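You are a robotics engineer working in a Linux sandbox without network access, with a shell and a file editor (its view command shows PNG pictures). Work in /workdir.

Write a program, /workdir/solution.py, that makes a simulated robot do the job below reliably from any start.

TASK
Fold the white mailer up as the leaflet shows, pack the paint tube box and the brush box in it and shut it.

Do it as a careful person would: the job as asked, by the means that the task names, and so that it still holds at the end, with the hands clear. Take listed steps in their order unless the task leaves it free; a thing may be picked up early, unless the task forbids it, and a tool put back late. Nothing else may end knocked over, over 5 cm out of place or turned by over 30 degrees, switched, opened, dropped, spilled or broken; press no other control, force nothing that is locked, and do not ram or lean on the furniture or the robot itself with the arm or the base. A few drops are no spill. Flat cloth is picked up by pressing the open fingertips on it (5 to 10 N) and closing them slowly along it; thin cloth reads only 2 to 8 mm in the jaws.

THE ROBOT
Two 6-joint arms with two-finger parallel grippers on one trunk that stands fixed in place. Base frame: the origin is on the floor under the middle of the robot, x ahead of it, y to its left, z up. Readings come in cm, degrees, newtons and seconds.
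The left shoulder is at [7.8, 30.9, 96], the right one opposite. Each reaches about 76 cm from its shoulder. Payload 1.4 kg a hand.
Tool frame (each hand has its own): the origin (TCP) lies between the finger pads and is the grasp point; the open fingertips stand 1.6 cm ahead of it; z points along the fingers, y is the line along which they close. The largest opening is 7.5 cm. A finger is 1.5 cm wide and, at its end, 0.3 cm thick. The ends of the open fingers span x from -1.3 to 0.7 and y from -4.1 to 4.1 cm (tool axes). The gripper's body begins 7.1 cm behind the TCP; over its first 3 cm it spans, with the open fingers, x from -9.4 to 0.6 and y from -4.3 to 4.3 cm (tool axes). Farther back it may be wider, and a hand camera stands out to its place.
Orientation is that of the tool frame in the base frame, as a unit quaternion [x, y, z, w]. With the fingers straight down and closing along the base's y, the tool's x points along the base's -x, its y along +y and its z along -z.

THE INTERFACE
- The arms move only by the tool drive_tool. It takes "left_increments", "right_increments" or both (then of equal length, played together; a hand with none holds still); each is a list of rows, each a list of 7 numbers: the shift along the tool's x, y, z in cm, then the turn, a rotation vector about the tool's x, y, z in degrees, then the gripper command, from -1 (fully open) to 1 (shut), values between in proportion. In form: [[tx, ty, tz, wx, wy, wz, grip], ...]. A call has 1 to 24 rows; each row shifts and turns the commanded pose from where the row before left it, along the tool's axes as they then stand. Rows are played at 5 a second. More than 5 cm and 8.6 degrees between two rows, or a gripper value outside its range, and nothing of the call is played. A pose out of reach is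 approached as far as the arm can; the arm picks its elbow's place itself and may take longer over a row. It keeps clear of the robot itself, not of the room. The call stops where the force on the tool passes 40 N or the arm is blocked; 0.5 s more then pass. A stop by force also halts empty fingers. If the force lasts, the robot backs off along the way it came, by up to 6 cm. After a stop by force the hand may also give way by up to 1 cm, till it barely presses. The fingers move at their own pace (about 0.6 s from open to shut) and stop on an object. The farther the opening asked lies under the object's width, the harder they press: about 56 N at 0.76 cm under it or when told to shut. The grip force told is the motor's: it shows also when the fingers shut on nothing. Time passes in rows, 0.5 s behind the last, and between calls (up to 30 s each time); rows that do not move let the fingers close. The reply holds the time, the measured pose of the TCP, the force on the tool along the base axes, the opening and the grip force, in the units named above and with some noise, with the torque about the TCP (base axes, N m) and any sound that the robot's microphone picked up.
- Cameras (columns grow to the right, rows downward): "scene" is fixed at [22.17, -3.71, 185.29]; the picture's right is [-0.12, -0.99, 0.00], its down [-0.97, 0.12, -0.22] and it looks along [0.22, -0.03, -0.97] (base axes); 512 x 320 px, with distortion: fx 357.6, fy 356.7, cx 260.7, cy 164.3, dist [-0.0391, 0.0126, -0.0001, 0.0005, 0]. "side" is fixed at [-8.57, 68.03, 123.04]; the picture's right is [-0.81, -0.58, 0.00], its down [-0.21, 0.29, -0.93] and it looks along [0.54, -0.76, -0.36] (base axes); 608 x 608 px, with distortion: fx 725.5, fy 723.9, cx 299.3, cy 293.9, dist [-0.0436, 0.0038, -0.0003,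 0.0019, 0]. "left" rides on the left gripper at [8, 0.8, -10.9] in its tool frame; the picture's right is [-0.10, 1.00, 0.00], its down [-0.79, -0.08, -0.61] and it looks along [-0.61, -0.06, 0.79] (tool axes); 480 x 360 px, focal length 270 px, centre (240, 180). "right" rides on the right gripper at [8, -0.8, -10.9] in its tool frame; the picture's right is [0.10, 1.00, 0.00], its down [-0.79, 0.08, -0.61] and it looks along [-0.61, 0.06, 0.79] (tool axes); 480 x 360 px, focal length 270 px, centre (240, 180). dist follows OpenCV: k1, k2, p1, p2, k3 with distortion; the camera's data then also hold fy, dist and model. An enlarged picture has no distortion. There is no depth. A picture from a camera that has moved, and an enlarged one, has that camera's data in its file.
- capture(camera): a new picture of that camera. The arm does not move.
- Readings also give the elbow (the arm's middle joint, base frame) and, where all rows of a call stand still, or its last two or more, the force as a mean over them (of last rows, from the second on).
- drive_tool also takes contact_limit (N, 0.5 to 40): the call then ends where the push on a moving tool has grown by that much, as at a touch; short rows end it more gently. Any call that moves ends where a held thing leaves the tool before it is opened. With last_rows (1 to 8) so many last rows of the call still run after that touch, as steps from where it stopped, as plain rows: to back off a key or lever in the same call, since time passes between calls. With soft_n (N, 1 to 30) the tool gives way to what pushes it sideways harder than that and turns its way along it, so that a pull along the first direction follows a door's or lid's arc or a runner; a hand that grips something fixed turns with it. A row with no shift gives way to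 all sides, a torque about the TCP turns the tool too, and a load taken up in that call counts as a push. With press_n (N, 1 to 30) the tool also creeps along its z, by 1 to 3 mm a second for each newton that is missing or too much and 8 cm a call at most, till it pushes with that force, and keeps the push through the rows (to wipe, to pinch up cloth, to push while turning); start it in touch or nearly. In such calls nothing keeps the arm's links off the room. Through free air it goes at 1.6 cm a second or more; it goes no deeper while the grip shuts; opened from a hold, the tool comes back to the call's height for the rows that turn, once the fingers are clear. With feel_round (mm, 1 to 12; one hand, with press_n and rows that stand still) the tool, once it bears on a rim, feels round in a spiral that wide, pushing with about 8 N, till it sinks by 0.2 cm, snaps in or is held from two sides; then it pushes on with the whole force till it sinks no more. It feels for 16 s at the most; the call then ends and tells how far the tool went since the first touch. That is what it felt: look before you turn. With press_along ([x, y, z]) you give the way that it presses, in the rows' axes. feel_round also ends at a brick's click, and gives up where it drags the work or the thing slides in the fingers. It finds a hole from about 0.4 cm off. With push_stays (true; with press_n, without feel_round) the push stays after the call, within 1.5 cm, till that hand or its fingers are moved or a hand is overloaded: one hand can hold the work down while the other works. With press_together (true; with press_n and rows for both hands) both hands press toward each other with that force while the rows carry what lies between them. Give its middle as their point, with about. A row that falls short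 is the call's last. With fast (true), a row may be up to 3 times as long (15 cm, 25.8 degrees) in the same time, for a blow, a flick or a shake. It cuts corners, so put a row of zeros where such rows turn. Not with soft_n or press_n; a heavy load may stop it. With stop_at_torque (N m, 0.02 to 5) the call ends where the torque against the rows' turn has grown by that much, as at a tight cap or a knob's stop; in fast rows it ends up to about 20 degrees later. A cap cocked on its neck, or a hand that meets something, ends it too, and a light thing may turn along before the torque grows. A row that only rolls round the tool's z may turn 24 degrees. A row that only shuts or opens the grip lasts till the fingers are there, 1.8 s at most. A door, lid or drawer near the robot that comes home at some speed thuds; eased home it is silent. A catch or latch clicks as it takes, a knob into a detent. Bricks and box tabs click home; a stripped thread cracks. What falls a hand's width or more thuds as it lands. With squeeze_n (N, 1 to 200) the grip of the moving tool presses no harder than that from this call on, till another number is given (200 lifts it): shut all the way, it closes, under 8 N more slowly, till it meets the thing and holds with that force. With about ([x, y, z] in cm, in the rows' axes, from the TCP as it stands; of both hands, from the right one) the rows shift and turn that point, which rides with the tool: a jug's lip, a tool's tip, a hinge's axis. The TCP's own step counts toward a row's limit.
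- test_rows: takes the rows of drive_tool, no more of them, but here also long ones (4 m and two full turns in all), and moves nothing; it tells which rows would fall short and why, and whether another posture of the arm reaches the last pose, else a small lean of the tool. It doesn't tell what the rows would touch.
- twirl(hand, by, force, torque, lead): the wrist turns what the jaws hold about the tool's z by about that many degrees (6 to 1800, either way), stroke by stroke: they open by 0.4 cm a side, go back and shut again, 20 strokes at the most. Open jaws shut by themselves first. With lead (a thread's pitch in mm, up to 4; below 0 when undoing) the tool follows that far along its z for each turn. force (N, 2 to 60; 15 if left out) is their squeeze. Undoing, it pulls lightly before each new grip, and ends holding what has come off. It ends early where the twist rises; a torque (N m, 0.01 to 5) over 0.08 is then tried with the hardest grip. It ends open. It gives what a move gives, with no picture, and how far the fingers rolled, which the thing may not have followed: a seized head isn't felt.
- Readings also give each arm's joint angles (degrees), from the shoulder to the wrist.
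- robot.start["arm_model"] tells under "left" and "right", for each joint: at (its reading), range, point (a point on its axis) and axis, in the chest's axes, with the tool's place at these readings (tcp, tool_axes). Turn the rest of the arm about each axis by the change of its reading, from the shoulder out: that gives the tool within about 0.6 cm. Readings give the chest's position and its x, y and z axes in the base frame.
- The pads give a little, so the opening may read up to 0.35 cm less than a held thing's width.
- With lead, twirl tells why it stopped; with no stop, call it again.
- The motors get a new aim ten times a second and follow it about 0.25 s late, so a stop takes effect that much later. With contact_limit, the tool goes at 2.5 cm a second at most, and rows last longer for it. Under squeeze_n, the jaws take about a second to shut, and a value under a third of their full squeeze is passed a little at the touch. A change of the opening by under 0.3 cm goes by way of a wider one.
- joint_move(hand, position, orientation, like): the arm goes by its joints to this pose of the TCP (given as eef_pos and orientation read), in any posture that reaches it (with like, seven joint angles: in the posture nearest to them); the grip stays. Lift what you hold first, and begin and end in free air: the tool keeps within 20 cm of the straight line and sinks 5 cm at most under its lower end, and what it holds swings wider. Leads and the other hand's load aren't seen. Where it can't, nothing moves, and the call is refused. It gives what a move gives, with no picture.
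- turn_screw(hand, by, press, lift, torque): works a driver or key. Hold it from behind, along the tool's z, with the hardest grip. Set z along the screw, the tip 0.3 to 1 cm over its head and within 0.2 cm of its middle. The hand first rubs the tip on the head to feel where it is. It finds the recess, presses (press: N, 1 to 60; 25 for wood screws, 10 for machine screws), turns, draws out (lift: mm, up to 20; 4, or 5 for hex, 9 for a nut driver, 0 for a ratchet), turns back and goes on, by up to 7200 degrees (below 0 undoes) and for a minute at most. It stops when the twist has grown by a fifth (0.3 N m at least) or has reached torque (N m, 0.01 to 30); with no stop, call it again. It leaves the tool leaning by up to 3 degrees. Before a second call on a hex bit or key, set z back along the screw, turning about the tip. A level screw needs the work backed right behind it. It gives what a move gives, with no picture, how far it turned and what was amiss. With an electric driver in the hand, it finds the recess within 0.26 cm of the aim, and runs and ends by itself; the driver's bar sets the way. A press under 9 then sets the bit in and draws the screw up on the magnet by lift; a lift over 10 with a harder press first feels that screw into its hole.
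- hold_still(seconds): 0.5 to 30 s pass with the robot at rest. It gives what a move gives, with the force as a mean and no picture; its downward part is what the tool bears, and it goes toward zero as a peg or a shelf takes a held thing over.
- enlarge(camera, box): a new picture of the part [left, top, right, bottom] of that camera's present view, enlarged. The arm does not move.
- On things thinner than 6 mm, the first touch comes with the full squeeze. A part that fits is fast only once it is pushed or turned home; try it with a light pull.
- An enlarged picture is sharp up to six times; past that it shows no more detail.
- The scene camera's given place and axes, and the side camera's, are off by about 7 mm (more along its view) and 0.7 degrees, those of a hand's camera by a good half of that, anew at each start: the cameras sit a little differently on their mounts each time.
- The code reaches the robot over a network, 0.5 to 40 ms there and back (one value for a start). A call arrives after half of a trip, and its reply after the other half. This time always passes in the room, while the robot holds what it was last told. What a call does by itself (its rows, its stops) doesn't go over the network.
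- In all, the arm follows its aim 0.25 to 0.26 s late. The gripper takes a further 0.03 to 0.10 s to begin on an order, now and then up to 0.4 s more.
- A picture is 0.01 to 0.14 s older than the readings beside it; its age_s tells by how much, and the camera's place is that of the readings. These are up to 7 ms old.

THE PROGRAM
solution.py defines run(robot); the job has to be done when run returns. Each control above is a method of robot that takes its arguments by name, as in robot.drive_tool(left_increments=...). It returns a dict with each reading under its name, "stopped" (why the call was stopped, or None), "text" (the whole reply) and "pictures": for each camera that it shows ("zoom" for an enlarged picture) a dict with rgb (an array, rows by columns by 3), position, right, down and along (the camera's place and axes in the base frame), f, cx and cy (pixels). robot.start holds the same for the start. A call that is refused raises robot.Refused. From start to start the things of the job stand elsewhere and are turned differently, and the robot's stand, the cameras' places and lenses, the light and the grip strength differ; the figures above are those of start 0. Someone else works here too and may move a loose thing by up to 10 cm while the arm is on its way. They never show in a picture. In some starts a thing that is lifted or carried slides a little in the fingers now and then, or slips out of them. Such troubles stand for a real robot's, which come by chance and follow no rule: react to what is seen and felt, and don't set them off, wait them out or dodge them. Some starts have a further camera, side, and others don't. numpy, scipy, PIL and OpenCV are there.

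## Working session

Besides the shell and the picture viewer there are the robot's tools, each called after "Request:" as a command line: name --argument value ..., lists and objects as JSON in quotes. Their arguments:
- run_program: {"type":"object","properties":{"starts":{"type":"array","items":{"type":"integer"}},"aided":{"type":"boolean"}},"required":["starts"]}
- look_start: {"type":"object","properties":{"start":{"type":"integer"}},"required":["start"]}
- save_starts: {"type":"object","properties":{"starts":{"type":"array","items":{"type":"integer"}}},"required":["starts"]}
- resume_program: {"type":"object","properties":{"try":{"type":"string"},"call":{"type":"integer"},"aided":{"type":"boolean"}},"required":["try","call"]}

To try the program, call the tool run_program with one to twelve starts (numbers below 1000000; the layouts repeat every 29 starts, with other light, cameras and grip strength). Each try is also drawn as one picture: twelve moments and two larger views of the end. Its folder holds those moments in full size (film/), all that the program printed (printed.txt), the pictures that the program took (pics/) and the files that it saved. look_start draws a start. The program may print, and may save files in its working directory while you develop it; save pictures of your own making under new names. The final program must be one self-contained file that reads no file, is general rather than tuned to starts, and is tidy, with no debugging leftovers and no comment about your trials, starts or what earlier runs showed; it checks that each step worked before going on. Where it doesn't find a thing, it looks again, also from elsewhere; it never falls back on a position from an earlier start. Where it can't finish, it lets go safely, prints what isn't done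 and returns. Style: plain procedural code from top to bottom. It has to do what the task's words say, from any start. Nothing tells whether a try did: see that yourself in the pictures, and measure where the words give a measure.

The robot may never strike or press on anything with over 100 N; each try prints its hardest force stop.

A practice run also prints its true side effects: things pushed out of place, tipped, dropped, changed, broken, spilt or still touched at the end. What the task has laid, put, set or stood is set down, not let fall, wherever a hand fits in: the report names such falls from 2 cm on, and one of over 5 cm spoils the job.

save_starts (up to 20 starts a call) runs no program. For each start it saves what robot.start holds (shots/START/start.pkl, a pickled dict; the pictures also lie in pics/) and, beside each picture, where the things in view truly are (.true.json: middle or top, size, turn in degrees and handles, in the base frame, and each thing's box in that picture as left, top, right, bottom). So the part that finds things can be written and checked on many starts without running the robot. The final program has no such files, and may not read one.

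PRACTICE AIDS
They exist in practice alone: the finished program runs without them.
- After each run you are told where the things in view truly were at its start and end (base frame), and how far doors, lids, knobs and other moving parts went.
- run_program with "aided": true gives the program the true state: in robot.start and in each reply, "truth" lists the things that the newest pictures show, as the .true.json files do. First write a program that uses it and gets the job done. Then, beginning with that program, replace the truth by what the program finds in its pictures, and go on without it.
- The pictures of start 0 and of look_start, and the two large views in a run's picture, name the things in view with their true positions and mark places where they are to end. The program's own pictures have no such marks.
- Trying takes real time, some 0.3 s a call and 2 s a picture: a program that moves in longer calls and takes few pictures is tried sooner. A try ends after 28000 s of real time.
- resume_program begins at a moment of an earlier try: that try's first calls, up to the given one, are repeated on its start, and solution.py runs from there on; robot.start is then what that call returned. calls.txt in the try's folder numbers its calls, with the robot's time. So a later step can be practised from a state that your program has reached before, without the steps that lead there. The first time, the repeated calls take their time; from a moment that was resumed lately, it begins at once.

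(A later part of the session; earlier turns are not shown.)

```bash
cd /workdir; cat fin/d_motion.py fin/h_sides.py
```

```text
# ---------------------------------------------------------------- moving
# A target is (place of the fingers' end, tool axes, jaw opening, force to exert) in the base frame;
# a part that is None or left out stays as it was.

OPEN, SHUT = 7.5, 0.0
STIFFNESS = np.array([80, 80, 80, 10, 10, 10.0])  # of the joints, in N m a radian
LAG_UP = np.array([.29, .58, .52, .42, .38, .42])  # how far each joint trails a rising command
LAG_DOWN = np.array([.29, .95, .55, .42, .4, .38])
BULK = np.array([[9, 0, -12], [.6, 4.3, -8], [.6, -4.3, -8], [-9.4, 4.3, -8], [-9.4, -4.3, -8],
                 [-4.45, 0, -13], [-4.45, 0, -17]])  # camera, gripper body and wrist in the tool frame


def to_box(p):
    return (p - S['box'][0]) @ S['box'][1]


def pose_in_box(pose):
    return to_box(pose[0]), S['box'][1].T @ pose[1]


def tip_of(hand):
    return to_box(now(hand)[0])


def target(tip, R=None, gap=None, force=None):
    """A target given in the box frame."""
    origin, axes = S['box']
    return origin + axes @ tip, None if R is None else axes @ R, gap, None if force is None else axes @ force


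def jaws_to(gap):
    return None, None, gap


def turned(goal, point, turn, shift=ZERO):
    """A target turned about a point and shifted, all in the box frame."""
    origin, axes = S['box']
    centre, Q = origin + axes @ point, rot(axes @ turn)
    return centre + Q @ (goal[0] - centre) + axes @ shift, Q @ goal[1], *goal[2:]


def shifted(goal, *shift):
    return turned(goal, ZERO, ZERO, shift)


def backed_off(goal, distance, gap=None):
    return goal[0] - distance * goal[1][:, 2], goal[1], goal[2] if gap is None else gap, ZERO


def room(hand, goal):
    """About how many cm a target leaves to the end of the arm's reach and to the trunk."""
    tip, R = goal[:2]
    q, margin = joints_for(hand, tip, R)
    bulk, forearm = tip + (BULK - TIP) @ R.T, links(hand, q)[0][2] - shoulder(hand)
    off_trunk = np.hypot(np.maximum(bulk[:, 0] - 13, 0), np.maximum(np.abs(bulk[:, 2] - 90.5) - 1.5, 0))
    off_shoulder = np.hypot(*forearm[:2]) + 1.4 * max(forearm[2] + 4, 0) - 16.8
    return min(margin / 3, off_shoulder, *(off_trunk - [2, 0, 0, 0, 0, 3.5, 3.5]))


def eased(hand, goal):
    """The target, leant just enough toward or from the shoulder to leave room."""
    axis = np.cross(unit((goal[0] - shoulder(hand)) * [1, 1, 0]), UP)
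    goals = [(goal[0], rot(axis * lean) @ goal[1], *goal[2:]) for lean in sorted(range(-30, 46, 3), key=abs)]
    return max(goals, key=lambda each: min(room(hand, each), 2.5))


def resync(hand):
    """Take the measured pose for the commanded one, as the robot does after a stop."""
    S[hand].update(command=reading(hand), aim=now(hand), q=joints(hand), lead=np.zeros(6), force=ZERO)


def jacobian(hand, q):
    """Metres that the fingers' end moves for a radian of each joint, a row a joint."""
    tips = np.array([true_pose(hand, q + d, np.zeros(12))[0] for d in np.eye(7, 6, -1) * .01])
    return (tips[1:] - tips[0]) / np.radians(.01) / 100


def waypoints(plan, step, turn, rows):
    """Cut the hands' lists of targets into equally many small steps."""
    ways = {hand: [(*S[hand]['aim'], S[hand]['gap'], S[hand]['force'])] for hand in plan}
    for k in range(max(map(len, plan.values()))):
        legs, count = {}, rows
        for hand, goals in plan.items():
            start = ways[hand][-1]
            goal = [a if b is None else b for a, b in zip(start, (*goals[min(k, len(goals) - 1)], None, None, None))]
            shift, swing, push = goal[0] - start[0], rvec(start[1].T @ goal[1]), goal[3] - start[3]
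            needed = max(np.linalg.norm(shift) / step + np.linalg.norm(push) / 3, np.linalg.norm(swing) / turn)
            legs[hand], count = (start, shift, swing, goal[2], push), max(count, int(np.ceil(needed - 1e-6)))
        for hand, ((tip, R, _, force), shift, swing, gap, push) in legs.items():
            ways[hand] += [(tip + shift * f, R @ rot(swing * f), gap, force + push * f)
                           for f in np.arange(1, count + 1) / count]
    return {hand: way[1:] for hand, way in ways.items()}


def commands(hand, way):
    """What to command so that the soft, trailing joints follow a way and exert its forces."""
    arm = dict(S[hand])
    poses = [(*arm['command'], arm['gap'])]
    arm.update(lead=np.clip(arm['lead'] + arm['q'] - joints(hand), -LAG_DOWN, LAG_UP), q=joints(hand))
    for tip, R, gap, force in way:
        q, margin = joints_for(hand, tip, R)
        if margin < -25:
            raise RuntimeError(f'the {hand} hand cannot reach its place')
        lead = np.clip(arm['lead'] + 6 * (q - arm['q']), -LAG_DOWN, LAG_UP)
        poses.append((*forward(hand, q + lead + np.degrees(jacobian(hand, q) @ force / STIFFNESS)), gap))
        arm.update(q=q, lead=lead, command=poses[-1][:2], aim=(tip, R), gap=gap, force=force)
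    S[hand] = arm
    return poses


def next_rows(poses, start, first, slow):
    """One call's rows from the start poses through the poses from first on, and the pose each row leads to."""
    rows, index, start = {hand: [] for hand in poses}, [], dict(start)
    for i in range(first, min(map(len, poses.values()))):
        moves = {hand: ((each[i][0] - start[hand][0]) @ start[hand][1], rvec(start[hand][1].T @ each[i][1]))
                 for hand, each in poses.items()}
        count = 1 + int(max(max(np.linalg.norm(t) / 4.9, np.linalg.norm(w) / 8.5) for t, w in moves.values()))
        count = min(24, 4 * count) if slow and not index else count
        if index and len(index) + count > 24:
            break
        for hand, (t, w) in moves.items():
            grip = np.clip(1 - 2 * poses[hand][i][2] / OPEN, -1, 1)
            rows[hand] += [np.r_[rot(-w * k / count) @ t / count, w / count, grip].tolist() for k in range(count)]
            start[hand] = poses[hand][i]
        index += [i] * count
    return rows, index


def go(plan, step=2.5, turn=6, rows=1, hold=0, **options):
    """Move hands together through their targets, in steps of at most so many cm and degrees and at least
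    so many rows a target, then hold for some rows. One stop is followed up slowly. Returns what was heard."""
    plan = {hand: goals if isinstance(goals, list) else [goals] for hand, goals in plan.items()}
    ways = waypoints(plan, step, turn, rows)
    poses = {hand: commands(hand, way + way[-1:] * hold) for hand, way in ways.items()}
    start, count = {hand: each[0] for hand, each in poses.items()}, min(map(len, poses.values()))
    first, stopped, heard = 1, False, ''
    while first < count:
        batch, index = next_rows(poses, start, first, stopped)
        reply = S['last'] = S['robot'].drive_tool(**{hand + '_increments': batch[hand] for hand in batch}, **options)
        first, heard = index[-1] + 1, heard + reply['text']
        start = {hand: each[index[-1]] for hand, each in poses.items()}
        S['upset'] = S['upset'] or bool(reply['stopped']) or 'out of reach' in reply['text']
        if reply['stopped']:
            row = re.search(r'row (\d+)', reply['stopped'])
            if stopped or not row:
                for hand in HANDS:
                    resync(hand)
                break
            first, stopped = index[min(int(row[1]), len(index)) - 1], True
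            start = {hand: reading(hand) for hand in HANDS}
            poses = {hand: poses.get(hand, [(*S[hand]['command'], S[hand]['gap'])] * count) for hand in HANDS}
        elif 'out of reach' in reply['text']:
            for hand in plan:
                settle(hand)
            break
    return heard


def settle(hand):
    """Bring the commanded pose back to the hand after it fell short."""
    pose = reading(hand)
    try:
        S['last'] = S['robot'].joint_move(hand=hand, position=pose[0].tolist(),
                                          orientation=list(S['last'][hand + '_orientation']))
    except S['robot'].Refused:
        pass
    resync(hand)
    S[hand]['command'] = pose


def realign(hand):
    """After an upset the commanded pose is known only roughly; a hand in free air shows where it lies."""
    arm = S[hand]
    (p, R), (aim, Q) = reading(hand), forward(hand, arm['q'])
    free = not arm['force'].any() and (arm['gap'] > SHUT or jaws(hand) < .1)
    if S['upset'] and free and (np.linalg.norm(p - aim) > .45 or np.linalg.norm(rvec(R @ Q.T)) > 1.5):
        arm.update(command=(arm['command'][0] + p - aim, R @ Q.T @ arm['command'][1]), q=joints(hand), aim=now(hand))


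def insist(hand, free_axis):
    """Add force till a loaded hand is at its aim, except along one axis. Returns that force in the box frame."""
    axis, added = S['box'][1] @ free_axis, ZERO
    for _ in range(2):
        error = S[hand]['aim'][0] - now(hand)[0]
        error -= axis * (axis @ error)
        if np.linalg.norm(error) < .4:
            break
        J = jacobian(hand, S[hand]['q'])
        wanted = added + np.linalg.solve(100 * J.T @ (J / STIFFNESS[:, None]) + .12 * np.eye(3), .75 * error)
        wanted *= min(1, 5 / np.linalg.norm(wanted))
        go({hand: (None, None, None, S[hand]['force'] + wanted - added)}, rows=2)
        added = wanted
    return added @ S['box'][1]


def wait(seconds):
    S['last'] = S['robot'].hold_still(seconds=seconds)


# ---------------------------------------------------------------- ears and side walls

NUDGES = ((0, 0, 0), (0, 0, -.2), (0, -.4, -.2), (.35, 0, 0), (-.3, .3, -.2), (0, 0, 0))  # outward, inward, up


def fold_flap(hand, hinge, nudge, outward, inward, up, lean, flip, push, lead=0, low=0, radius=2.6):
    """Sweep a flap round its upright hinge with one finger, then pinch it flat against its panel.

    The flap sticks out along outward and is folded toward inward. At first the hand is turned ahead by
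    lead degrees and goes lower by low. Returns whether two layers of card were pinched.
    """
    outward, inward, up = axes = np.array([outward, inward, up], float)
    hinge, R = hinge + nudge @ axes, flat_on(outward, up, lean, flip)

    def finger(out, round_, gap, force=0, early=0, back=0):
        tip = hinge + out * outward + (round_ - gap / 2) * inward - back * R[:, 2] - early * low * up
        return target(tip, rot(np.cross(inward, up) * lead * early) @ R, gap, force * along(out, round_))

    def along(out, round_):
        return unit(out * inward - round_ * outward)

    def adjusted(force, out, round_):
        return np.clip(force + insist(hand, up) @ along(out, round_), .5, 4.5)

    go({hand: [finger(radius, -2, 0, 0, 1, 6), finger(radius, -2, 0, 0, 1)]}, turn=8)
    go({hand: [finger(radius, -.3, 0, push, 1), finger(.9 * radius, .43 * radius, 0, push, 1),
               finger(.6 * radius, .76 * radius, 0, push, 1)]}, rows=2)
    push = adjusted(push, .6, .76)
    opening = [finger(1.3, 2.1, .55 * min(k + 1, 8), push * (1 - k / 20), max(0, 1 - (k + 1) / 8)) for k in range(9)]
    go({hand: [(*goal[:2], .55 * k, goal[3]) for k, goal in enumerate(opening)]})
    push = adjusted(.6 * push, 1.3, 2.1) + .3
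    for out, round_, gap in ((.4, 2.4, 4.3), (-.8, 2.5, 4)):
        go({hand: finger(out, round_, gap, push)}, rows=3)
        push = adjusted(push, out, round_)
    go({hand: [finger(-1.2, 2.5, 3.2, .9 * push), finger(-1.8, 2.5, 2.6, .6 * push), finger(-2.6, 2.4, 2.45),
               finger(-2.6, 1.6, 1.7), finger(-2.6, .8, .9), shut(finger(-2.6, .6, .6))]}, rows=2, hold=2)
    pinched = jaws(hand) > .33
    go({hand: [finger(-2.6, 1.7, 1.7), finger(-2.6, 2.7, 2.7), finger(-.6, 2.9, 2.9), finger(1, 2.8, 3.3),
               finger(3, 2.6, 4.4, back=5)]}, rows=2)
    return pinched


def fold_ear(wall):
    s, _, worker = roles()
    ear = f'{worker} {WALLS[wall]} ear'
    height, *manner = (1.85, 48, 1, 1.5, 18, .35, 2.9) if wall == FRONT else (2.5, 42, -1, 1.1)
    for nudge in NUDGES:
        angle = S['angles'][WALLS[wall]]
        pinched = fold_flap(worker, on_wall(wall, height, angle, -8 * s), nudge, [0, -s, 0], wall_swing(wall, angle),
                            wall_up(wall, angle), *manner)
        measure(ear, 'front', 'back', guesses=[{ear: a} for a in ((92,) if pinched else (20, 55, 92))])
        if pinched and S['angles'][ear] > 75:
            return
    raise RuntimeError(f'the {ear} does not stay in')


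def fold_ears():
    s, holder, worker = roles()
    if holds_lid():
        go({holder: hold_down()})
    fold_ear(FRONT)
    plan = {worker: [target([-2, 18 * -s, 12]), target([2, 18 * -s, 10], flank(-s, 45, 0))]}
    if holds_lid():
        plan[holder] = hold_down(88, 84)
        expect({'back': 88})
    go(plan, turn=8)
    fold_ear(BACK)


def at_side(s, v, w, lean, gap, force=ZERO, ahead=39, u=.2):
    """The hand on side s with its inner finger at a place by the side wall."""
    R = flank(s, lean, ahead)
    return target([u, v * s, w] + s * R[:, 1] * gap / 2, R, gap, force)


def roll_side(hand):
    """From under its edge, raise a side wall, roll its inner part over the ears and push the tab home."""
    s, tilt = SIDE[hand], -3 if holds_lid() else 0
    go({hand: [at_side(s, 8.3 + 8.3 * cos(a) + .45 * sin(a), HALF + 8.3 * sin(a) - .45 * cos(a), lean, 0, ahead=ahead)
               for a, lean, ahead in ((15, 50, 15), (30, 48, 20), (45, 42, 26), (60, 35, 33), (75, 25, 38),
                                      (90, 18, 39))]}, rows=2)
    go({hand: [at_side(s, 7.4, 8.1, 18, 2, [0, -2 * s, 0]), at_side(s, 5.8, 7.3, 18, 4, [0, -1.5 * s, -1]),
               at_side(s, 4.7, 5.6, 18, 5.1, [0, 0, -2])]}, rows=3)
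    go({hand: [at_side(s, 4.6, 4, 12, 4.9, [0, 0, -2.5]), at_side(s, 5.1, 2.3, 0, 4.1, [0, .5 * s, -1])]}, rows=3)
    for k, (squeeze, push) in enumerate(((8, 10), (8, 14), (5, 10), (12, 18), (8, 14), (4, 10))):
        heard = go({hand: [at_side(s, 6.3, 2.3, tilt, 2.5), at_side(s, 7.1, 2.4, tilt / 3, 1.5),
                           shut(at_side(s, 7.5, 2.5, 2, .95))]}, rows=3, hold=2, squeeze_n=200)
        if k == 0 and jaws(hand) < .55:
            go({hand: [at_side(s, 6.3, 2.5, 0, 3), at_side(s, 6.3, 8, 10, 3), at_side(s, 14, 9, 35, 1, ahead=25)]},
               rows=3)
            return False
        if jaws(hand) < 1.15 and 'click' not in heard:
            S['box'] = target([0, tip_of(hand)[1] - 7.95 * s, 0], np.eye(3))[:2]
            retake()
            heard = go({hand: shut(at_side(s, 7.5, 1.5, 0, .95, [0, 0, -push]))}, rows=4, hold=2, squeeze_n=squeeze)
        w = tip_of(hand)[2]
        heard += go({hand: shut(at_side(s, 7.5, min(w, 2.5), 0, .95))}, rows=3)
        if 'click' not in heard:
            heard = go({hand: [at_side(s, 6.9, w, 0, 1.9), at_side(s, 6.3, 2.3, tilt, 3)]},
                       rows=3, hold=10, squeeze_n=200)
        if 'click' in heard:
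            expect({f'{hand} {name}': angle for name, angle in
                    (('outer', 90), ('top', 82), ('inner', 98), ('front ear', 90), ('back ear', 90))})
            return True
    raise RuntimeError(f'the {hand} side wall does not click home')


def fold_side():
    """Lift the mailer to get a finger under the working hand's side wall, set it down and roll that wall."""
    s, holder, worker = roles()
    for _ in range(3):
        if holds_lid():
            lifted = [lid_at(88, 88), turned(lid_at(80, 76, rise=2.7), [0, 0, 2.7], [-4 * s, 0, 0])]
        else:
            lifted = turned(held(2.2), [0, 7.5 * s, 2.2], [-1.5 * s, 0, 0])
        go({holder: lifted, worker: [at_side(-s, 20.5, w, 50, 0, ahead=15) for w in (8, .7)]}, turn=8)
        go({worker: at_side(-s, 16.6, .7, 50, 0, ahead=15)}, step=1)
        go({holder: hold_down(88, 88, 3) if holds_lid() else held(0, -3 * UP)}, hold=1)
        if hold_slid():
            retake_lid() if holds_lid() else retake_side()
        go({holder: anchored()}, rows=3)
        expect({worker + ' outer': 5, worker + ' top': 5, worker + ' inner': 8 if worker + ' inner' in S['angles'] else 4})
        measure('front', 'back')
        go({holder: anchored()}, rows=2)
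        if roll_side(worker):
            return
    raise RuntimeError(f'the {worker} side wall cannot be rolled in')


def anchored():
    return hold_down(89, 88, 16, 1) if holds_lid() else held(0, [0, -1.5 * S['side'], -13])


def pinch_side(hand, w=2):
    """From astride a finished side wall, take hold of it."""
    s = SIDE[hand]
    go({hand: [at_side(s, 7.1, w, 0, 1.8), at_side(s, 7.1, 1.8, 2, 1.8, ahead=48, u=1.3),
               shut(at_side(s, 7.5, 1.8, 3, .95, ahead=48, u=1.3))]}, rows=3, hold=4, squeeze_n=30)


def retake_side():
    """Let the held side wall go and take it anew where it belongs."""
    s, holder, _ = roles()
    for _ in range(3):
        tip, R = now(holder)
        go({holder: (tip, R, 1.9, ZERO)}, rows=3, squeeze_n=200)
        go({holder: (np.array([*tip[:2], TABLE + 8]), R)})
        S['holder'] = None
        measure()
        go({holder: at_side(s, 7.1, 8, 0, 1.8)})
        pinch_side(holder)
        S['grip'] = tip_of(holder), pose_in_box(S[holder]['aim'])[1]
        if jaws(holder) > .55 and not hold_slid():
            S['holder'] = holder
            return
    raise RuntimeError('the side wall cannot be held')


def change_hands():
    """The working hand takes the finished side wall, and moves the mailer over to its own side."""
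    s, holder, worker = roles()
    pinch_side(worker)
    go({holder: lid_at(88, 88)}, rows=2)
    go({holder: jaws_to(3)}, rows=2)
    go({holder: [backed_off(lid_at(88, 88), 10, 3), target([-2, 19 * s, 12], flat_on([0, s, 0], UP, 48))]})
    S['holder'] = None
    measure('front', 'back')
    S.update(side=-s, holder=worker, grip=(tip_of(worker), pose_in_box(S[worker]['aim'])[1]))
    s, holder, worker = roles()
    for _ in range(3):
        go({holder: held(1.2)})
        set_station(s, 41)
        go({holder: [held(1.2), held(0, -8 * UP)], worker: target([-2, -19 * s, 12])})
        if jaws(holder) > .55:
            measure()
            return
        retake_side()
    raise RuntimeError('the mailer slips from the hand')


# ---------------------------------------------------------------- packing

def free_tray():
    """Set the finished tray down between the hands and let go of it."""
    s, holder, worker = roles()
    go({worker: [at_side(-s, 7.1, 1.8, 0, 1.8), at_side(-s, 7.1, 8, 0, 1.8), at_side(-s, 20, 12, 15, 3)]},
       rows=3, squeeze_n=200)
    go({holder: held(1)})
    set_box(max(40, S['home'][0] - 6), 0, 0)
    go({holder: [held(1), held(0, -UP)]})
    loose, S['holder'] = backed_off(held(), 0, 1.9), None
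    go({holder: loose}, rows=3, squeeze_n=200)
    go({holder: [shifted(loose, 0, 0, 7), at_side(s, 20, 12, 15, 3)]})
    measure()


def in_tray(views, hand):
    """Whether a hand's item shows in the tray, and nowhere outside it."""
    space = block((-4.7, 4.7), (-7.8, 7.8), (0, 4.9)) @ S['box'][1].T + S['box'][0]
    near = block((-9, 9), (-14, 14), (0, 6)) @ S['box'][1].T + S['box'][0]
    inside = outside = 0
    for view in views:
        patch = cv2.morphologyEx(view[ITEMS[hand]['colour']].astype(np.uint8), cv2.MORPH_OPEN, np.ones((3, 3)))
        within = cover(view, [space], solid=True)
        inside += (patch * within).sum()
        outside += (patch * (1 - within) * cover(view, [near], solid=True)).sum()
    return inside > 100 + 15 * outside


def offset_in_hand(view, hand):
    """How far the held item's middle lies from the fingers' end, in the box frame."""
    tip, R = now(hand)
    axes, size = R @ pointing(0, 24, 180).T, item_size(hand)
    points = patch_of(seated(view), ITEMS[hand]['colour'])[0]
    centre = tip + axes[:, 2] * (size[2] / 2 - grasp_height(hand))
    if len(points) > 12:
        centre = fit_block(view, points, size, centre, axes, np.array([1, .15, .4, 2, 6, 2]))[1]
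    return (centre - tip) @ S['box'][1]


def place_in_tray(view, hand):
    """Where a hand's item is in the tray, from a view that shows both; notes whether it still stands."""
    origin, axes = fit([view], S['box'], S['angles'], [.4, .4, 0, 0, 0, .7] + [2] * len(HINGES), [np.zeros(6)])[0]
    points = patch_of(dict(view, free=view['clear']), ITEMS[hand]['colour'])[0]
    if len(points) < 12:
        return None
    length, width, thickness = ITEMS[hand]['size']
    fits = [(*fit_block(view, points, size, origin + (.3 + size[2] / 2) * UP, axes @ rot(90 * UP),
                        np.array([2, 3, .05, .1, .1, 6])), standing)
            for standing, size in ((True, (length, thickness, width)), (False, (length, width, thickness)))]
    _, centre, _, standing = min(fits, key=lambda each: each[0])
    S['items'][hand] = centre[:2], -90 * SIDE[hand], standing
    return (centre - origin) @ axes


def over_tray(hand, u, v, rise, gap=SHUT, force=ZERO):
    """A hand with its item across the tray; near the lid it is tilted away from it."""
    s, w, tilt = SIDE[hand], grasp_height(hand) + .3 + rise, np.clip(5.7 * u, 0, 18)
    return target([u - sin(tilt) * w / 2, v, w], rot([0, -tilt, 0]) @ pointing(-90 * s, 24, 90 * s), gap, force)


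def set_in_tray(hand, u, v):
    """Set the held item down in the tray, draw the hand back and return views of the result."""
    gap = item_size(hand)[1] + (.8 if S['items'][hand][2] else .5)
    go({hand: over_tray(hand, u, v, .6)}, step=1.5)
    go({hand: over_tray(hand, u, v, 0, SHUT, -1.5 * UP)}, rows=3)
    rise = max(.1, now(hand)[0][2] - S[hand]['aim'][0][2])
    go({hand: over_tray(hand, u, v, rise, gap)}, rows=4, squeeze_n=200)
    S['carrier'] = None
    go({hand: [over_tray(hand, u, v, 7, gap), over_tray(hand, u, 16 * SIDE[hand], 9, gap)]}, step=2)
    return measure()


def pack(hand, u, play):
    """Set a hand's item down across the tray at u, within some play of the middle, so that the wings pass it."""
    s = SIDE[hand]
    for _ in range(3):
        carry_item(hand, lambda _: [over_tray(hand, u, v * s, rise) for v, rise in ((22, 4.5), (15, 7.5), (0, 7.5))], 24)
        v = np.clip(-offset_in_hand(measure()[1 + HANDS.index(hand)], hand)[1] - .65 * s, -2.5, 2.5)
        go({hand: over_tray(hand, u, v, 6)}, step=1.5)
        views = set_in_tray(hand, u, v)
        for attempt in range(4):
            if not in_tray(views, hand):
                break
            seen = place_in_tray(views[0], hand)
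            if seen is None or abs(seen[1]) < play + .05 * attempt or attempt == 3:
                return
            gap = np.clip(2 * (4 - abs(seen[0])), item_size(hand)[1] + .5, item_size(hand)[1] + 1.8)
            go({hand: [over_tray(hand, seen[0], seen[1], rise, gap) for rise in (7, 0)]}, step=2, rows=3)
            go({hand: jaws_to(SHUT)}, rows=5, squeeze_n=25)
            shift = tip_of(hand)[1] - seen[1]
            go({hand: [over_tray(hand, seen[0], seen[1], 1), over_tray(hand, u, shift, 1.5)]}, rows=2)
            views = set_in_tray(hand, u, shift)
        S['items'][hand] = search_item(hand)
    raise RuntimeError(f'the {ITEMS[hand]["name"]} is not in the mailer')


def pack_items():
    free_tray()
    pack(LEFT, 2.2, .35)
    pack(RIGHT, -1.2, 1.9)
```

```bash
cd /workdir; cp -r fin bak/fin069; cat runs/069_start60/log.txt | cut -c1-220 | head -90; cat fin/g_walls.py | sed -n 1,215p
```

```text
calib 3 [47.8  7.9 74. ] -21.4  @48.6 7.9 y-21 t0 [-0.7 -0.   0. ] [-0.3 -0.2  0.3] {'scene': 0.048, 'left': 0.041, 'right': 0.035}
== calibrate at call 11, t=12
11 clear_table:5 item l scene (array([48.5, 35.5]), -43, True) ([48.8, 35.7, 75.5], -42.0, 90)
13 sight_item:9 item l left (array([47.2, 35.6]), -43, True) ([48.8, 35.7, 75.5], -42.0, 90)
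22 sight_item:9 item l left (array([54.4, 41.4]), 0, True) ([55.5, 41.2, 75.5], 1.0, 90)
22 clear_table:5 item r scene (array([58.7, -8.8]), 18, True) ([59.6, -8.8, 76.0], -159.0, 90)
24 sight_item:9 item r right (array([59. , -8.5]), 20, True) ([59.6, -8.8, 76.0], -159.0, 90)
33 sight_item:9 item r right (array([ 53.7, -36.3]), 0, True) ([54.4, -35.7, 76.0], -179.0, 90)
== clear_table at call 33, t=43
37 scoop:13 sc 167/0 moved [-0.1  0.2] e [-0.8 -0. ] -0.5 |  @48.5 8.1 y-21 t0
48 scoop:33 sc 100/9 moved [-0.5  0.5] e [-0.7 -0. ] -1.2 | Rin=23 Rout=2 Rtop=14 @48.0 8.6 y-20 t0
55 raise_back_off_table:13 sc 98/10 moved [-0.4  0.4] e [-0.7  0. ] -1.3 back 12(?) | Rin=21 Rout=5 Rtop=12 @42.8 -1.6 y2 t0
== raise_back_off_table at call 59, t=80
63 take_lid:10 sc 89/4 moved [ 0. -0.] e [-0.7  0.1] -0.1 back 16(11) | back=11 @42.8 -1.7 y1 t0
71 take_lid:32 sc 160/1 moved [0.1 0. ] e [-0.7  0. ] -0.5 back 10(11) | back=11 Rin=10 Rtop=3 @42.9 -1.6 y2 t0
75 take_lid:10 sc 132/1 moved [0.  0.1] e [-0.7  0.1] -0.5 back 9(11) | back=11 @42.9 -1.6 y2 t0
83 take_lid:32 sc 154/1 moved [ 0.  -0.1] e [-0.8  0. ] -0.3 back 11(12) | back=12 Rin=10 Rtop=3 @43.0 -1.6 y2 t0
87 take_lid:10 sc 125/1 moved [0. 0.] e [-0.7  0.1] -0.3 back 11(12) | back=12 @43.0 -1.6 y2 t0
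95 take_lid:32 sc 153/1 moved [-0.1 -0. ] e [-0.7  0. ] -0.6 back 12(13) | back=13 Rin=9 Rtop=3 @42.9 -1.6 y2 t0
99 take_lid:10 sc 123/1 moved [0. 0.] e [-0.8  0.1] -0.6 back 12(13) | back=13 @43.0 -1.6 y2 t0
107 take_lid:32 sc 153/1 moved [ 0.  -0.1] e [-0.8  0. ] -0.4 back 12(14) | back=14 Rin=9 Rtop=3 @43.0 -1.6 y2 t0
Traceback (most recent call last):
  File "solution.py", line 1930, in g
    try: f()
         ~^^
  File "solution.py", line 1204, in take_lid
    raise RuntimeError('the lid cannot be raised')
RuntimeError: the lid cannot be raised

# ---------------------------------------------------------------- places and hand poses on the mailer
# s is 1 for the left side and -1 for the right. One hand holds the mailer, the other works on it.

FRONT, BACK = -1, 1
WALLS = {FRONT: 'front', BACK: 'back'}


def roles():
    """The holding hand's side, that hand, and the working hand."""
    return S['side'], *HANDS[::S['side']]


def shut(goal):
    return goal[0], goal[1], SHUT, goal[3]


def pushing(goal, force):
    return *goal[:3], S['box'][1] @ force


def wall_up(wall, angle):
    return np.array([wall * cos(angle), 0, sin(angle)])


def wall_swing(wall, angle):
    return np.array([-wall * sin(angle), 0, cos(angle)])


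def on_wall(wall, height, angle, v, outside=0):
    return [wall * 4.4, v, HALF] + height * wall_up(wall, angle) - outside * wall_swing(wall, angle)


def on_panel(panel, u, v, inside=0, **angles):
    R, t = place({**S['angles'], **angles})[panel]
    return R @ [u, v, inside] + t


def panel_axes(panel, **angles):
    return place({**S['angles'], **angles})[panel][0].T


def flank(s, lean, ahead):
    """Tool axes that close across the box, with the fingers leant inward from side s, and ahead."""
    return pointing(-90 * s, lean, 180) @ rot([0, -ahead, 0])


def flat_on(outward, up, lean, flip=1):
    """Tool axes with the fingers in a panel's plane, coming from above and leant from outward."""
    outward, up = np.array(outward, float), np.array(up, float)
    return frame(-sin(lean) * outward - cos(lean) * up, x=flip * (cos(lean) * outward - sin(lean) * up))


def held(rise=0, force=ZERO):
    """The holding hand's target where it took hold of the mailer."""
    return shifted(target(*S['grip'], SHUT, force), 0, 0, rise)


# ---------------------------------------------------------------- back wall and lid

def pad(s, v, w, lean=8, ahead=-3, yaw=15, gap=3, inward=0, down=0, u=2.8):
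    """The hand on side s with the corner of its outer finger at a place by the blank's side flap."""
    R = rot(-s * yaw * UP) @ flank(s, lean, ahead)
    return target([u, v * s, w] - s * R[:, 1] * gap / 2 + .6 * R[:, 0], R, gap, [0, -inward * s, -down])


def floor_pin(s, w, newtons=0, u=-1.8, v=6):
    """The working hand's open fingers over the floor, when the hand on side s holds."""
    return target([u, -v * s, w], pointing(90 * s, 40, -90 * s), 4, -newtons * UP)


def scoop_room(s):
    holder, worker = HANDS[::s]
    return min(4, *(room(worker, floor_pin(s, w, 0, 1.2)) for w in (0, 7)),
               *(room(holder, pad(s, *each)) for each in ((19.8, 4), (19, 0), (18, 1.4, 25, 30), (15, 1, 50, 30, 0))))


def set_flat_station(s):
    """Plan the flat blank to lie where the hand on side s has room to take it and tilt it."""
    x = S['home'][0]
    set_box(max(29.8, min(x - 2, max(38, x - 7.5))), 2 * s, -s * np.clip(2 * (36 - x), 0, 8))


def slide_blank(s):
    """Slide the flat blank to its station under the fingertips of both hands."""
    def pins(w, newtons=0):
        return {hand: eased(hand, floor_pin(-side, w, newtons)) for hand, side in SIDE.items()}

    go(pins(7), step=3.5, turn=8)
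    go(pins(1))
    go(pins(.3, 5), rows=3)
    set_flat_station(s)
    go(pins(.3, 5), step=.8, turn=3)
    go(pins(1), rows=3)
    go(pins(7))


def scoop(u, lean, push):
    """With the floor pinned, get the jaws on to a side flap. A finger pressed against the flap's edge flips it
    up once, after which it stays just off the table; the second time the finger rolls in under it."""
    def edge(v, w, *angles, **forces):
        return pad(s, v, w, *angles, u=u, **forces)

    for _ in range(4):
        S['side'] = max((1, -1), key=lambda s: scoop_room(s) + .01 * s * (S['box'][0][1] - 2))
        s, holder, worker = roles()
        if scoop_room(s) < .8:
            slide_blank(s)
        go({holder: pad(s, 19.8, 4), worker: floor_pin(s, 7, 0, 1.2)}, step=3.5, turn=8)
        before = S['box'][0]
        measure()
        if np.linalg.norm(S['box'][0] - before) < 1.5:
            break
    go({holder: edge(19.5, .6), worker: floor_pin(s, 1, 0, 1.2)})
    go({holder: [edge(19.3, 0), edge(19.3, 0, down=2), edge(18.8, 0, inward=.8, down=2),
                 edge(18.45, 0, inward=2.5, down=2)], worker: [floor_pin(s, .25, f, 1.2) for f in (5, 10)]}, rows=2)
    go({holder: [edge(18.45, 0, inward=2.5), edge(18.35, 1.5, inward=2.5), edge(19.6, 1.2, lean)]}, step=.8, turn=8)
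    go({holder: [edge(19.5, 0, lean), edge(19.3, 0, lean, down=2), edge(18.8, 0, lean, inward=.8, down=2),
                 edge(18.45, 0, lean, inward=push, down=2)]}, rows=2)
    go({holder: [edge(*each, inward=push) for each in ((18.45, 0, lean), (18.4, .7, lean + 2, 0),
                                                       (18.35, 1.4, lean + 15, 30), (18.2, 1.6, 50, 30, 0))]},
       step=.7, turn=8)
    go({holder: [edge(v, w, 50, 30, 0, inward=1) for v, w in ((17, 2.4), (15.5, 1.8), (14.8, 1))]}, step=.7)
    closing = [pad(s, 14.8, .6, 50, 30, 0, gap, u=2.6) for gap in (2.4, 1.8, 1.2, .6, .3)]
    go({holder: closing[:-1] + [shut(closing[-1])]}, rows=2, hold=2)
    go({worker: [floor_pin(s, 1, 0, 1.2), floor_pin(s, 7, 0, 1.2)]})
    if jaws(holder) < .1:
        go({holder: [pad(s, 14.8, 1.5, 50, 30, 0), pad(s, 17, 6, 50, 30, 0)]})
        return False
    expect({holder + ' inner': 22, holder + ' top': 16})
    measure()
    S['grip'] = pose_in_box(now(holder))
    return True


def raise_back_off_table():
    """Take the blank by a side and tilt it against the table, so that back wall and lid stay raised a little."""
    for manner in ((2.8, 16, 2.5), (3.1, 10, 3.2), (2.5, 12, 2.2)) * 3:
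        if not scoop(*manner):
            continue
        s, holder, worker = roles()
        set_flat_station(s)
        go({holder: held(.2), worker: floor_pin(s, 10, 0, 1.2, 16)})
        tilts = [turned(held(), [4.4, 0, 0], [0, a, 0], [0, 0, -.3 * a / 45]) for a in np.linspace(0, 45, 5)]
        go({holder: tilts}, hold=8)
        go({holder: tilts[::-1]})
        go({worker: floor_pin(s, 8, v=7)})
        expect({'back': 11})
        measure('back')
        kept = jaws(holder) > .1
        if kept:
            go({worker: [floor_pin(s, 3), floor_pin(s, .8)]})
            go({worker: floor_pin(s, .25, 10)}, rows=4)
        loose = backed_off(held(.5), 0, 3)
        go({holder: loose}, rows=3)
        go({holder: [shifted(loose, 0, 5.5 * s, .3), shifted(loose, 0, 6 * s, 6)]})
        expect({holder + ' inner': 11, holder + ' top': 5})
        if kept:
            return
    raise RuntimeError('the flat mailer cannot be taken up')


def under_lid(s, angle, height, v, gap, lean, ahead=0, lift=0, drop=0):
    """The hand on side s with its lower finger under the lid, which lies in line with the back wall."""
    R = frame(flank(s, lean, ahead)[:, 2], y=-s * wall_swing(BACK, angle))
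    below = HALF + (6.73 - v) * .83 * cos(angle) + drop
    return target(on_wall(BACK, height, angle, v * s, below) - s * R[:, 1] * gap / 2, R, gap,
                  lift * wall_swing(BACK, angle))


def lid_at(wall, lid, force=ZERO, rise=0):
    """The holding hand on the lid, with back wall and lid at these angles to the table."""
    goal = turned(held(0, force), [4.4, 0, 5.02], [0, 90 - lid, 0])
    return shifted(goal, *(on_wall(BACK, 4.87, wall, 0) - [4.4, 0, 5.02 - rise]))


def hold_down(wall=88, lid=88, newtons=14, inward=0):
    return lid_at(wall, lid, [-newtons * cos(wall), -inward * S['side'], -newtons])


def take_lid():
    """With the floor pinned, lift the lid upright from below and take hold of it."""
    s, holder, worker = roles()

    def lifting(angle, gap, lift=0, drop=0):
        return under_lid(s, angle, 14.7, 5.3, gap, 50, 15 * max(0, 1 - (angle - 10) / 40), lift, drop)

    expect({'back': 14})
    for _ in range(4):
        go({holder: shifted(lifting(S['angles']['back'] - 4, 5), 0, 7 * s, 6)})
        measure('back')
        low = max(10, S['angles']['back'] - 4)
        go({holder: [shifted(lifting(low, 5, 0, .3), 0, 5 * s, 0), lifting(low, 5, 0, .3)]})
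        go({holder: [lifting(a, max(3, 5 - .07 * (a - low)), 1.5) for a in np.linspace(low, 88, 10)]})
        closing = [under_lid(s, 90, 11.2, 1.5, gap, 55, lift=1.5) for gap in (3, 2, 1, .3)]
        go({holder: [under_lid(s, 90, 13, 4, 3, 52, lift=1.5), closing[0]]}, step=.7)
        go({holder: closing[1:3] + [shut(closing[3])]}, rows=2, hold=2)
        S['grip'] = np.array([4.4, *tip_of(holder)[1:]]), pose_in_box(S[holder]['aim'])[1]
        if jaws(holder) > .1 and S['box'][0][0] < 36:
            go({holder: lid_at(62, 62)})
            go({worker: floor_pin(s, 1.6)}, rows=3)
            set_box(36.5, 2 * s, 0)
            go({holder: lid_at(62, 62, rise=.3), worker: floor_pin(s, 1.6)}, step=1.5)
            go({holder: lid_at(62, 62), worker: floor_pin(s, .25, 10)}, rows=5)
            go({holder: lid_at(90, 90, [-1.5, 0, 0])})
        if jaws(holder) > .1:
            S['holder'] = holder
            expect({'back': 88})
            measure()
            return
        go({holder: [under_lid(s, 60, 11.2, 1.5, 1, 55), under_lid(s, 40, 12, 14, 1, 55)]})
        expect({'back': 30})
        measure('back', guesses=[{'back': a} for a in (30, 14, 46)])
    raise RuntimeError('the lid cannot be raised')
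```

```bash
cd /workdir; sed -n 55,80p runs/069_start60/trace.txt | cut -c1-260; sed -n 58,75p runs/069_start60/calls.txt | cut -c1-200; ls runs/069_start60 runs/069_start60/film; cat fin/z_dev.py
```

```text
64 take_lid:12 l [-2.2  6.5  0.1] e[-0.4  0.4 -0.2] F[-1  0 10] g3.98 r [19.  -3.8  3.8] e[ 0.1 -0.2  0.2] F[-4  0  1] g5.01 | back=12 @42.9 -1.6 y2 t0
65 take_lid:13 l [-2.2  6.5  0.1] e[-0.4  0.4 -0.1] F[-1  0 10] g3.98 r [ 3.2 -5.2 14.8] e[-0.4  0.1 -0. ] F[0 0 1] g3.04 | back=11 @42.9 -1.6 y2 t0
66 take_lid:15 l [-2.2  6.5  0.1] e[-0.4  0.4 -0.2] F[-1  1 12] g3.98 r [ 2.  -1.4 11.1] e[-1.1  0.1 -0.3] F[-1  0  0] g3.04 | back=11 Rtop=3 @42.9 -1.6 y2 t0
67 take_lid:16 l [-2.2  6.5  0.1] e[-0.4  0.4 -0.2] F[-1  0 11] g3.98 r [ 3.4 -1.4 11.1] e[-1.   0.1 -0.2] F[0 0 0] g0.00 | back=11 @42.9 -1.6 y2 t0
68 take_lid:30 l [-2.2  6.5  0.1] e[-0.4  0.4 -0.1] F[-2  1 11] g3.98 r [ 10.4 -13.6  11.7] e[-0.   0.2  0.1] F[-2  0  0] g1.03 | back=11 Rin=10 Rtop=3 @42.9 -1.6 y2 t0
# 71 take_lid:32 sc 160/1 moved [0.1 0. ] e [-0.7  0. ] -0.5 back 10(11) | back=11 Rin=10 Rtop=3 @42.9 -1.6 y2 t0
72 take_lid:9 l [-2.2  6.5  0.1] e[-0.4  0.4 -0.2] F[-1  1 11] g3.98 r [ 19.5 -10.7   8.8] e[0.1 0.  0.5] F[-1 -1  0] g5.01 | back=11 @42.9 -1.6 y2 t0
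# 75 take_lid:10 sc 132/1 moved [0.  0.1] e [-0.7  0.1] -0.5 back 9(11) | back=11 @42.9 -1.6 y2 t0
76 take_lid:12 l [-2.3  6.4  0.1] e[-0.4  0.4 -0.2] F[ 0  0 10] g3.98 r [19.5 -3.5  3.2] e[0.4 0.2 0.2] F[-3 -1  0] g5.01 | back=12 @43.0 -1.6 y2 t0
77 take_lid:13 l [-2.3  6.4  0.1] e[-0.4  0.4 -0.1] F[-1  1 10] g4.00 r [ 2.9 -5.2 14.8] e[-0.8  0.1 -0.1] F[ 2  1 -1] g3.05 | back=12 @43.0 -1.6 y2 t0
78 take_lid:15 l [-2.3  6.4  0.1] e[-0.4  0.4 -0.2] F[-1  0 12] g3.98 r [ 2.1 -1.3 11.1] e[-1.   0.2 -0.3] F[0 0 1] g3.05 | back=12 @43.0 -1.6 y2 t0
79 take_lid:16 l [-2.3  6.4  0.1] e[-0.4  0.4 -0.2] F[-2  0 12] g3.98 r [ 3.4 -1.4 11.1] e[-1.   0.1 -0.3] F[-2  0  0] g0.00 | back=12 @43.0 -1.6 y2 t0
80 take_lid:30 l [-2.3  6.4  0.1] e[-0.4  0.4 -0.2] F[-1  1 11] g3.98 r [ 10.3 -13.8  11.6] e[-0. -0.  0.] F[-3  1  0] g0.98 | back=12 Rin=10 Rtop=3 @43.0 -1.6 y2 t0
# 83 take_lid:32 sc 154/1 moved [ 0.  -0.1] e [-0.8  0. ] -0.3 back 11(12) | back=12 Rin=10 Rtop=3 @43.0 -1.6 y2 t0
84 take_lid:9 l [-2.3  6.5  0.1] e[-0.4  0.4 -0.2] F[-1  0 10] g3.98 r [ 19.6 -10.5   8.9] e[0.3 0.2 0.2] F[-4  0  0] g5.01 | back=12 @43.0 -1.6 y2 t0
# 87 take_lid:10 sc 125/1 moved [0. 0.] e [-0.7  0.1] -0.3 back 11(12) | back=12 @43.0 -1.6 y2 t0
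88 take_lid:12 l [-2.3  6.4  0.1] e[-0.4  0.4 -0.2] F[-1  1 11] g3.98 r [19.3 -3.4  3.3] e[0.2 0.3 0.3] F[-1  0  1] g5.01 | back=12 @43.0 -1.6 y2 t0
89 take_lid:13 l [-2.3  6.4  0.1] e[-0.4  0.4 -0.1] F[-1  1 11] g3.98 r [ 3.  -5.  14.8] e[-0.6  0.3 -0.1] F[1 0 0] g3.02 | back=13 @42.9 -1.6 y2 t0
90 take_lid:15 l [-2.3  6.4  0.1] e[-0.4  0.4 -0.2] F[-1  1 11] g3.98 r [ 2.1 -1.3 11.1] e[-1.   0.2 -0.2] F[0 0 1] g3.02 | back=13 @42.9 -1.6 y2 t0
91 take_lid:16 l [-2.3  6.4  0.1] e[-0.4  0.4 -0.2] F[-1  1 10] g3.98 r [ 3.5 -1.2 11.1] e[-0.9  0.3 -0.2] F[-1  0  0] g0.00 | back=13 @42.9 -1.6 y2 t0
92 take_lid:30 l [-2.3  6.4  0.1] e[-0.4  0.4 -0.2] F[-2  1 11] g3.98 r [ 10.5 -13.7  11.6] e[ 0.1  0.1 -0. ] F[-3  0  1] g1.00 | back=13 Rin=9 Rtop=3 @42.9 -1.6 y2 t0
# 95 take_lid:32 sc 153/1 moved [-0.1 -0. ] e [-0.7  0. ] -0.6 back 12(13) | back=13 Rin=9 Rtop=3 @42.9 -1.6 y2 t0
96 take_lid:9 l [-2.3  6.5  0.1] e[-0.4  0.4 -0.2] F[-2  1 12] g3.98 r [ 19.7 -10.5   9. ] e[0.4 0.2 0.2] F[-4  0  1] g4.98 | back=13 @43.0 -1.6 y2 t0
# 99 take_lid:10 sc 123/1 moved [0. 0.] e [-0.8  0.1] -0.6 back 12(13) | back=13 @43.0 -1.6 y2 t0
100 take_lid:12 l [-2.3  6.4  0.1] e[-0.4  0.4 -0.2] F[ 0  0 11] g3.98 r [19.4 -3.4  3.3] e[0.2 0.3 0.2] F[-3 -1  0] g4.98 | back=13 @43.0 -1.6 y2 t0
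101 take_lid:13 l [-2.3  6.4  0.1] e[-0.4  0.4 -0.1] F[ 0  0 11] g3.98 r [ 2.9 -5.  14.8] e[-0.7  0.2 -0.1] F[3 0 0] g3.05 | back=14 @43.0 -1.6 y2 t0
58 78.3 s drive_tool
59 80.1 s drive_tool
60 82.2 s drive_tool
61 82.2 s enlarge
62 82.2 s capture
63 82.3 s capture
64 84.1 s drive_tool
65 89.0 s drive_tool
66 91.4 s drive_tool
67 93.5 s drive_tool
68 96.3 s drive_tool
69 96.3 s enlarge
70 96.3 s capture
71 96.3 s capture
72 99.5 s drive_tool
73 99.5 s enlarge
74 99.5 s capture
75 99.5 s capture
runs/069_start60:
calls.txt
d011_calib.pkl
d011_item.pkl
d013_item.pkl
d022_item.pkl
d024_item.pkl
d033_item.pkl
d037_scoop13.pkl
d048_scoop33.pkl
d055_raise_back_off_table13.pkl
d063_take_lid10.pkl
d071_take_lid32.pkl
d075_take_lid10.pkl
d083_take_lid32.pkl
d087_take_lid10.pkl
d095_take_lid32.pkl
d099_take_lid10.pkl
d107_take_lid32.pkl
film
film.png
log.txt
pics
printed.txt
solution.py
trace.txt

runs/069_start60/film:
00_0s.png
01_12s.png
02_24s.png
03_40s.png
04_52s.png
05_63s.png
06_76s.png
07_89s.png
08_101s.png
09_124s.png
10_141s.png
11_153s.png


# ================================================================ development logging (not part of the final program)
import builtins, pickle, sys, traceback, time
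np.set_printoptions(precision=1,suppress=True,linewidth=200)
DEV={'n':0,'truth':[],'said':0}
TN={'front wall':'front','back wall':'back','lid':'lid','tuck flap':'tuck'}
for _w in HANDS:
    for _a,_b in (('front ear',)*2,('back ear',)*2,('outer wall','outer'),('wall top','top'),('inner wall','inner'),('lid wing','wing')): TN[_w+' '+_a]=_w+' '+_b
def _short(k): return k.replace('left ','L').replace('right ','R').replace('front ear','fe').replace('back ear','be').replace('outer','out').replace('inner','in')
def log(*a): builtins.print(*a,file=open('log.txt','a')); trace('#',*a)
def trace(*a): builtins.print(*a,file=open('trace.txt','a'))
def say(*a):
    log(*a)
    if DEV['said']<8: DEV['said']+=1; builtins.print(' '.join(map(str,a))[:90])
def _where():
    f=sys._getframe(); out=[]
    while f:
        if f.f_code.co_filename==run.__code__.co_filename and f.f_code.co_firstlineno<_where.__code__.co_firstlineno-20 and f.f_code.co_name not in ('go','run','capture','close_up','measure','<genexpr>'): out.append('%s:%d'%(f.f_code.co_name,f.f_lineno-f.f_code.co_firstlineno))
        f=f.f_back
    return out[0] if out else '?'
def _tang(): return {TN[t['name'][13:]]:t['now'] for t in DEV['truth'] if t['name'][13:] in TN and 'now' in t}
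def _tbox():
    t=[t for t in DEV['truth'] if t['name']=='white mailer']
    return t[0] if t else None
def _tstr():
    t=_tbox(); return ' '.join('%s=%.0f'%(_short(k),v) for k,v in sorted(_tang().items()) if abs(v)>=(2.5 if 'grip' in S else .7))+(' @%s %s y%d t%d'%(*t['centre'][:2],t['yaw']+90,t['tilt']) if t else '')
class _Proxy:
    def __init__(s,robot): s.r=robot; s.start=robot.start; s.Refused=robot.Refused
    def __getattr__(s,name):
        def call(**kw):
            DEV['n']+=1; r=getattr(s.r,name)(**kw)
            if name in ('capture','enlarge'): DEV['truth']=list({t['name']:t for t in DEV['truth']+r.get('truth',[])}.values())
            else: DEV['truth']=r.get('truth',[])
            odd=[l for l in r['text'].split('\n') if not l.startswith(('clock','left_','right_','chest','truth','left joints allow','right joints allow','stops so far'))]
            if odd and name not in ('capture','enlarge'): (log if 'click' in odd[0] or 'held thing' in odd[0] else say)(DEV['n'],_where(),'TEXT',[o[:110] for o in odd])
            return r
        return call
_go,_measure,_run,_item_in,_learn_arms,_best_fit,_fold_flap,_in_tray,_offset,_forked=go,measure,run,item_in,learn_arms,best_fit,fold_flap,in_tray,offset_in_hand,forked
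def go(*a,**k):
    r=_go(*a,**k); L=S['last']
    if 'box' in S: trace(DEV['n'],_where(),*['%s %s e%s F%s g%.2f'%(h[0],tip_of(h),(now(h)[0]-S[h]['aim'][0])@S['box'][1],(L[h+'_wrist_force']@S['box'][1]).round().astype(int),jaws(h)) for h in HANDS],'|',_tstr())
    return r
def _pack(v): return {k:(cv2.imencode('.png',x)[1] if k=='rgb' else x) for k,x in v.items() if k not in ('index','red','blue','green','free')}
def _dump(tag,views,**k):
    pickle.dump(dict(k,tag=tag,views=[_pack(v) for v in views],truth=DEV['truth'],S={a:b for a,b in S.items() if a not in ('robot','overview','last')}),open('d%03d_%s.pkl'%(DEV['n'],tag.replace(':','')),'wb'))
def best_fit(views,poses,guesses,free):
    _dump(_where(),views,guesses=guesses,free=free); DEV['fit']=r=_best_fit(views,poses,guesses,free); return r
def measure(*free,**k):
    before=S['box']; r=_measure(*free,**k); o,R=S['box']; t=_tbox(); T=_tang()
    log(DEV['n'],_where(),'sc %.0f/%.0f'%(DEV['fit'][0],DEV['fit'][3]),'moved',(o-before[0])[:2],'e',(o-t['centre'])[:2] if t else o[:2],'%.1f'%(rvec(R)[2]-(t['yaw']+90 if t else 0)),*['%s %.0f(%s)'%(_short(f),S['angles'][f],'%.0f'%T[f] if f in T else '?') for f in free],'|',_tstr())
    return r
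def item_in(view,hand):
    r=_item_in(view,hand); t=[t for t in DEV['truth'] if t['name']==ITEMS[hand]['name']]; _dump('item',[view],hand=hand)
    log(DEV['n'],_where(),'item',hand[0],view['camera'],r and (r[0],round(r[1]),r[2]),t and (t[0]['centre'],t[0]['yaw'],t[0]['tilt'])); return r
def learn_arms(views,pose):
    _dump('calib',views); r=_learn_arms(views,pose); t=_tbox(); log('calib',r[1],r[0][0],'%.1f'%rvec(r[0][1])[2],_tstr(),*[S[h]['mount'] for h in HANDS],{k:round(float(v),3) for k,v in S['tints'].items()}); return r
def fold_flap(*a,**k):
    r=_fold_flap(*a,**k)
    if not r: say(DEV['n'],'FLAP MISSED',_where())
    return r
def in_tray(views,hand):
    r=_in_tray(views,hand); log('in tray',r,[(t['name'],to_box(np.array(t['centre'])),t.get('tilt')) for t in DEV['truth'] if t['name'].endswith('box')]); return r
def offset_in_hand(view,hand):
    r=_offset(view,hand); log('in hand',r,[(np.array(t['centre'])-now(hand)[0])@S['box'][1] for t in DEV['truth'] if t['name']==ITEMS[hand]['name']]); return r
_pit=place_in_tray
def place_in_tray(view,hand):
    r=_pit(view,hand); m=_tbox(); log('placed',hand[0],r,S['items'][hand][2],[(np.array(t['centre'])-m['centre'])@rot([0,0,m['yaw']+90]) for t in DEV['truth'] if m and t['name']==ITEMS[hand]['name']]); return r
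def forked():
    r=_forked(); trace('forked',np.array(r)); return r
def _staged(name,f):
    def g():
        if DEV.get('over'): return
        try: f()
        except Exception: log(traceback.format_exc()); raise
        log('== %s at call %d, t=%.0f'%(f.__name__,DEV['n'],S['last']['clock'])); DEV['over']=name==UNTIL
    return name,g
STEPS=[_staged(*s) for s in STEPS]
def run(robot):
    DEV['truth']=robot.start.get('truth',[]); _run(_Proxy(robot))
```

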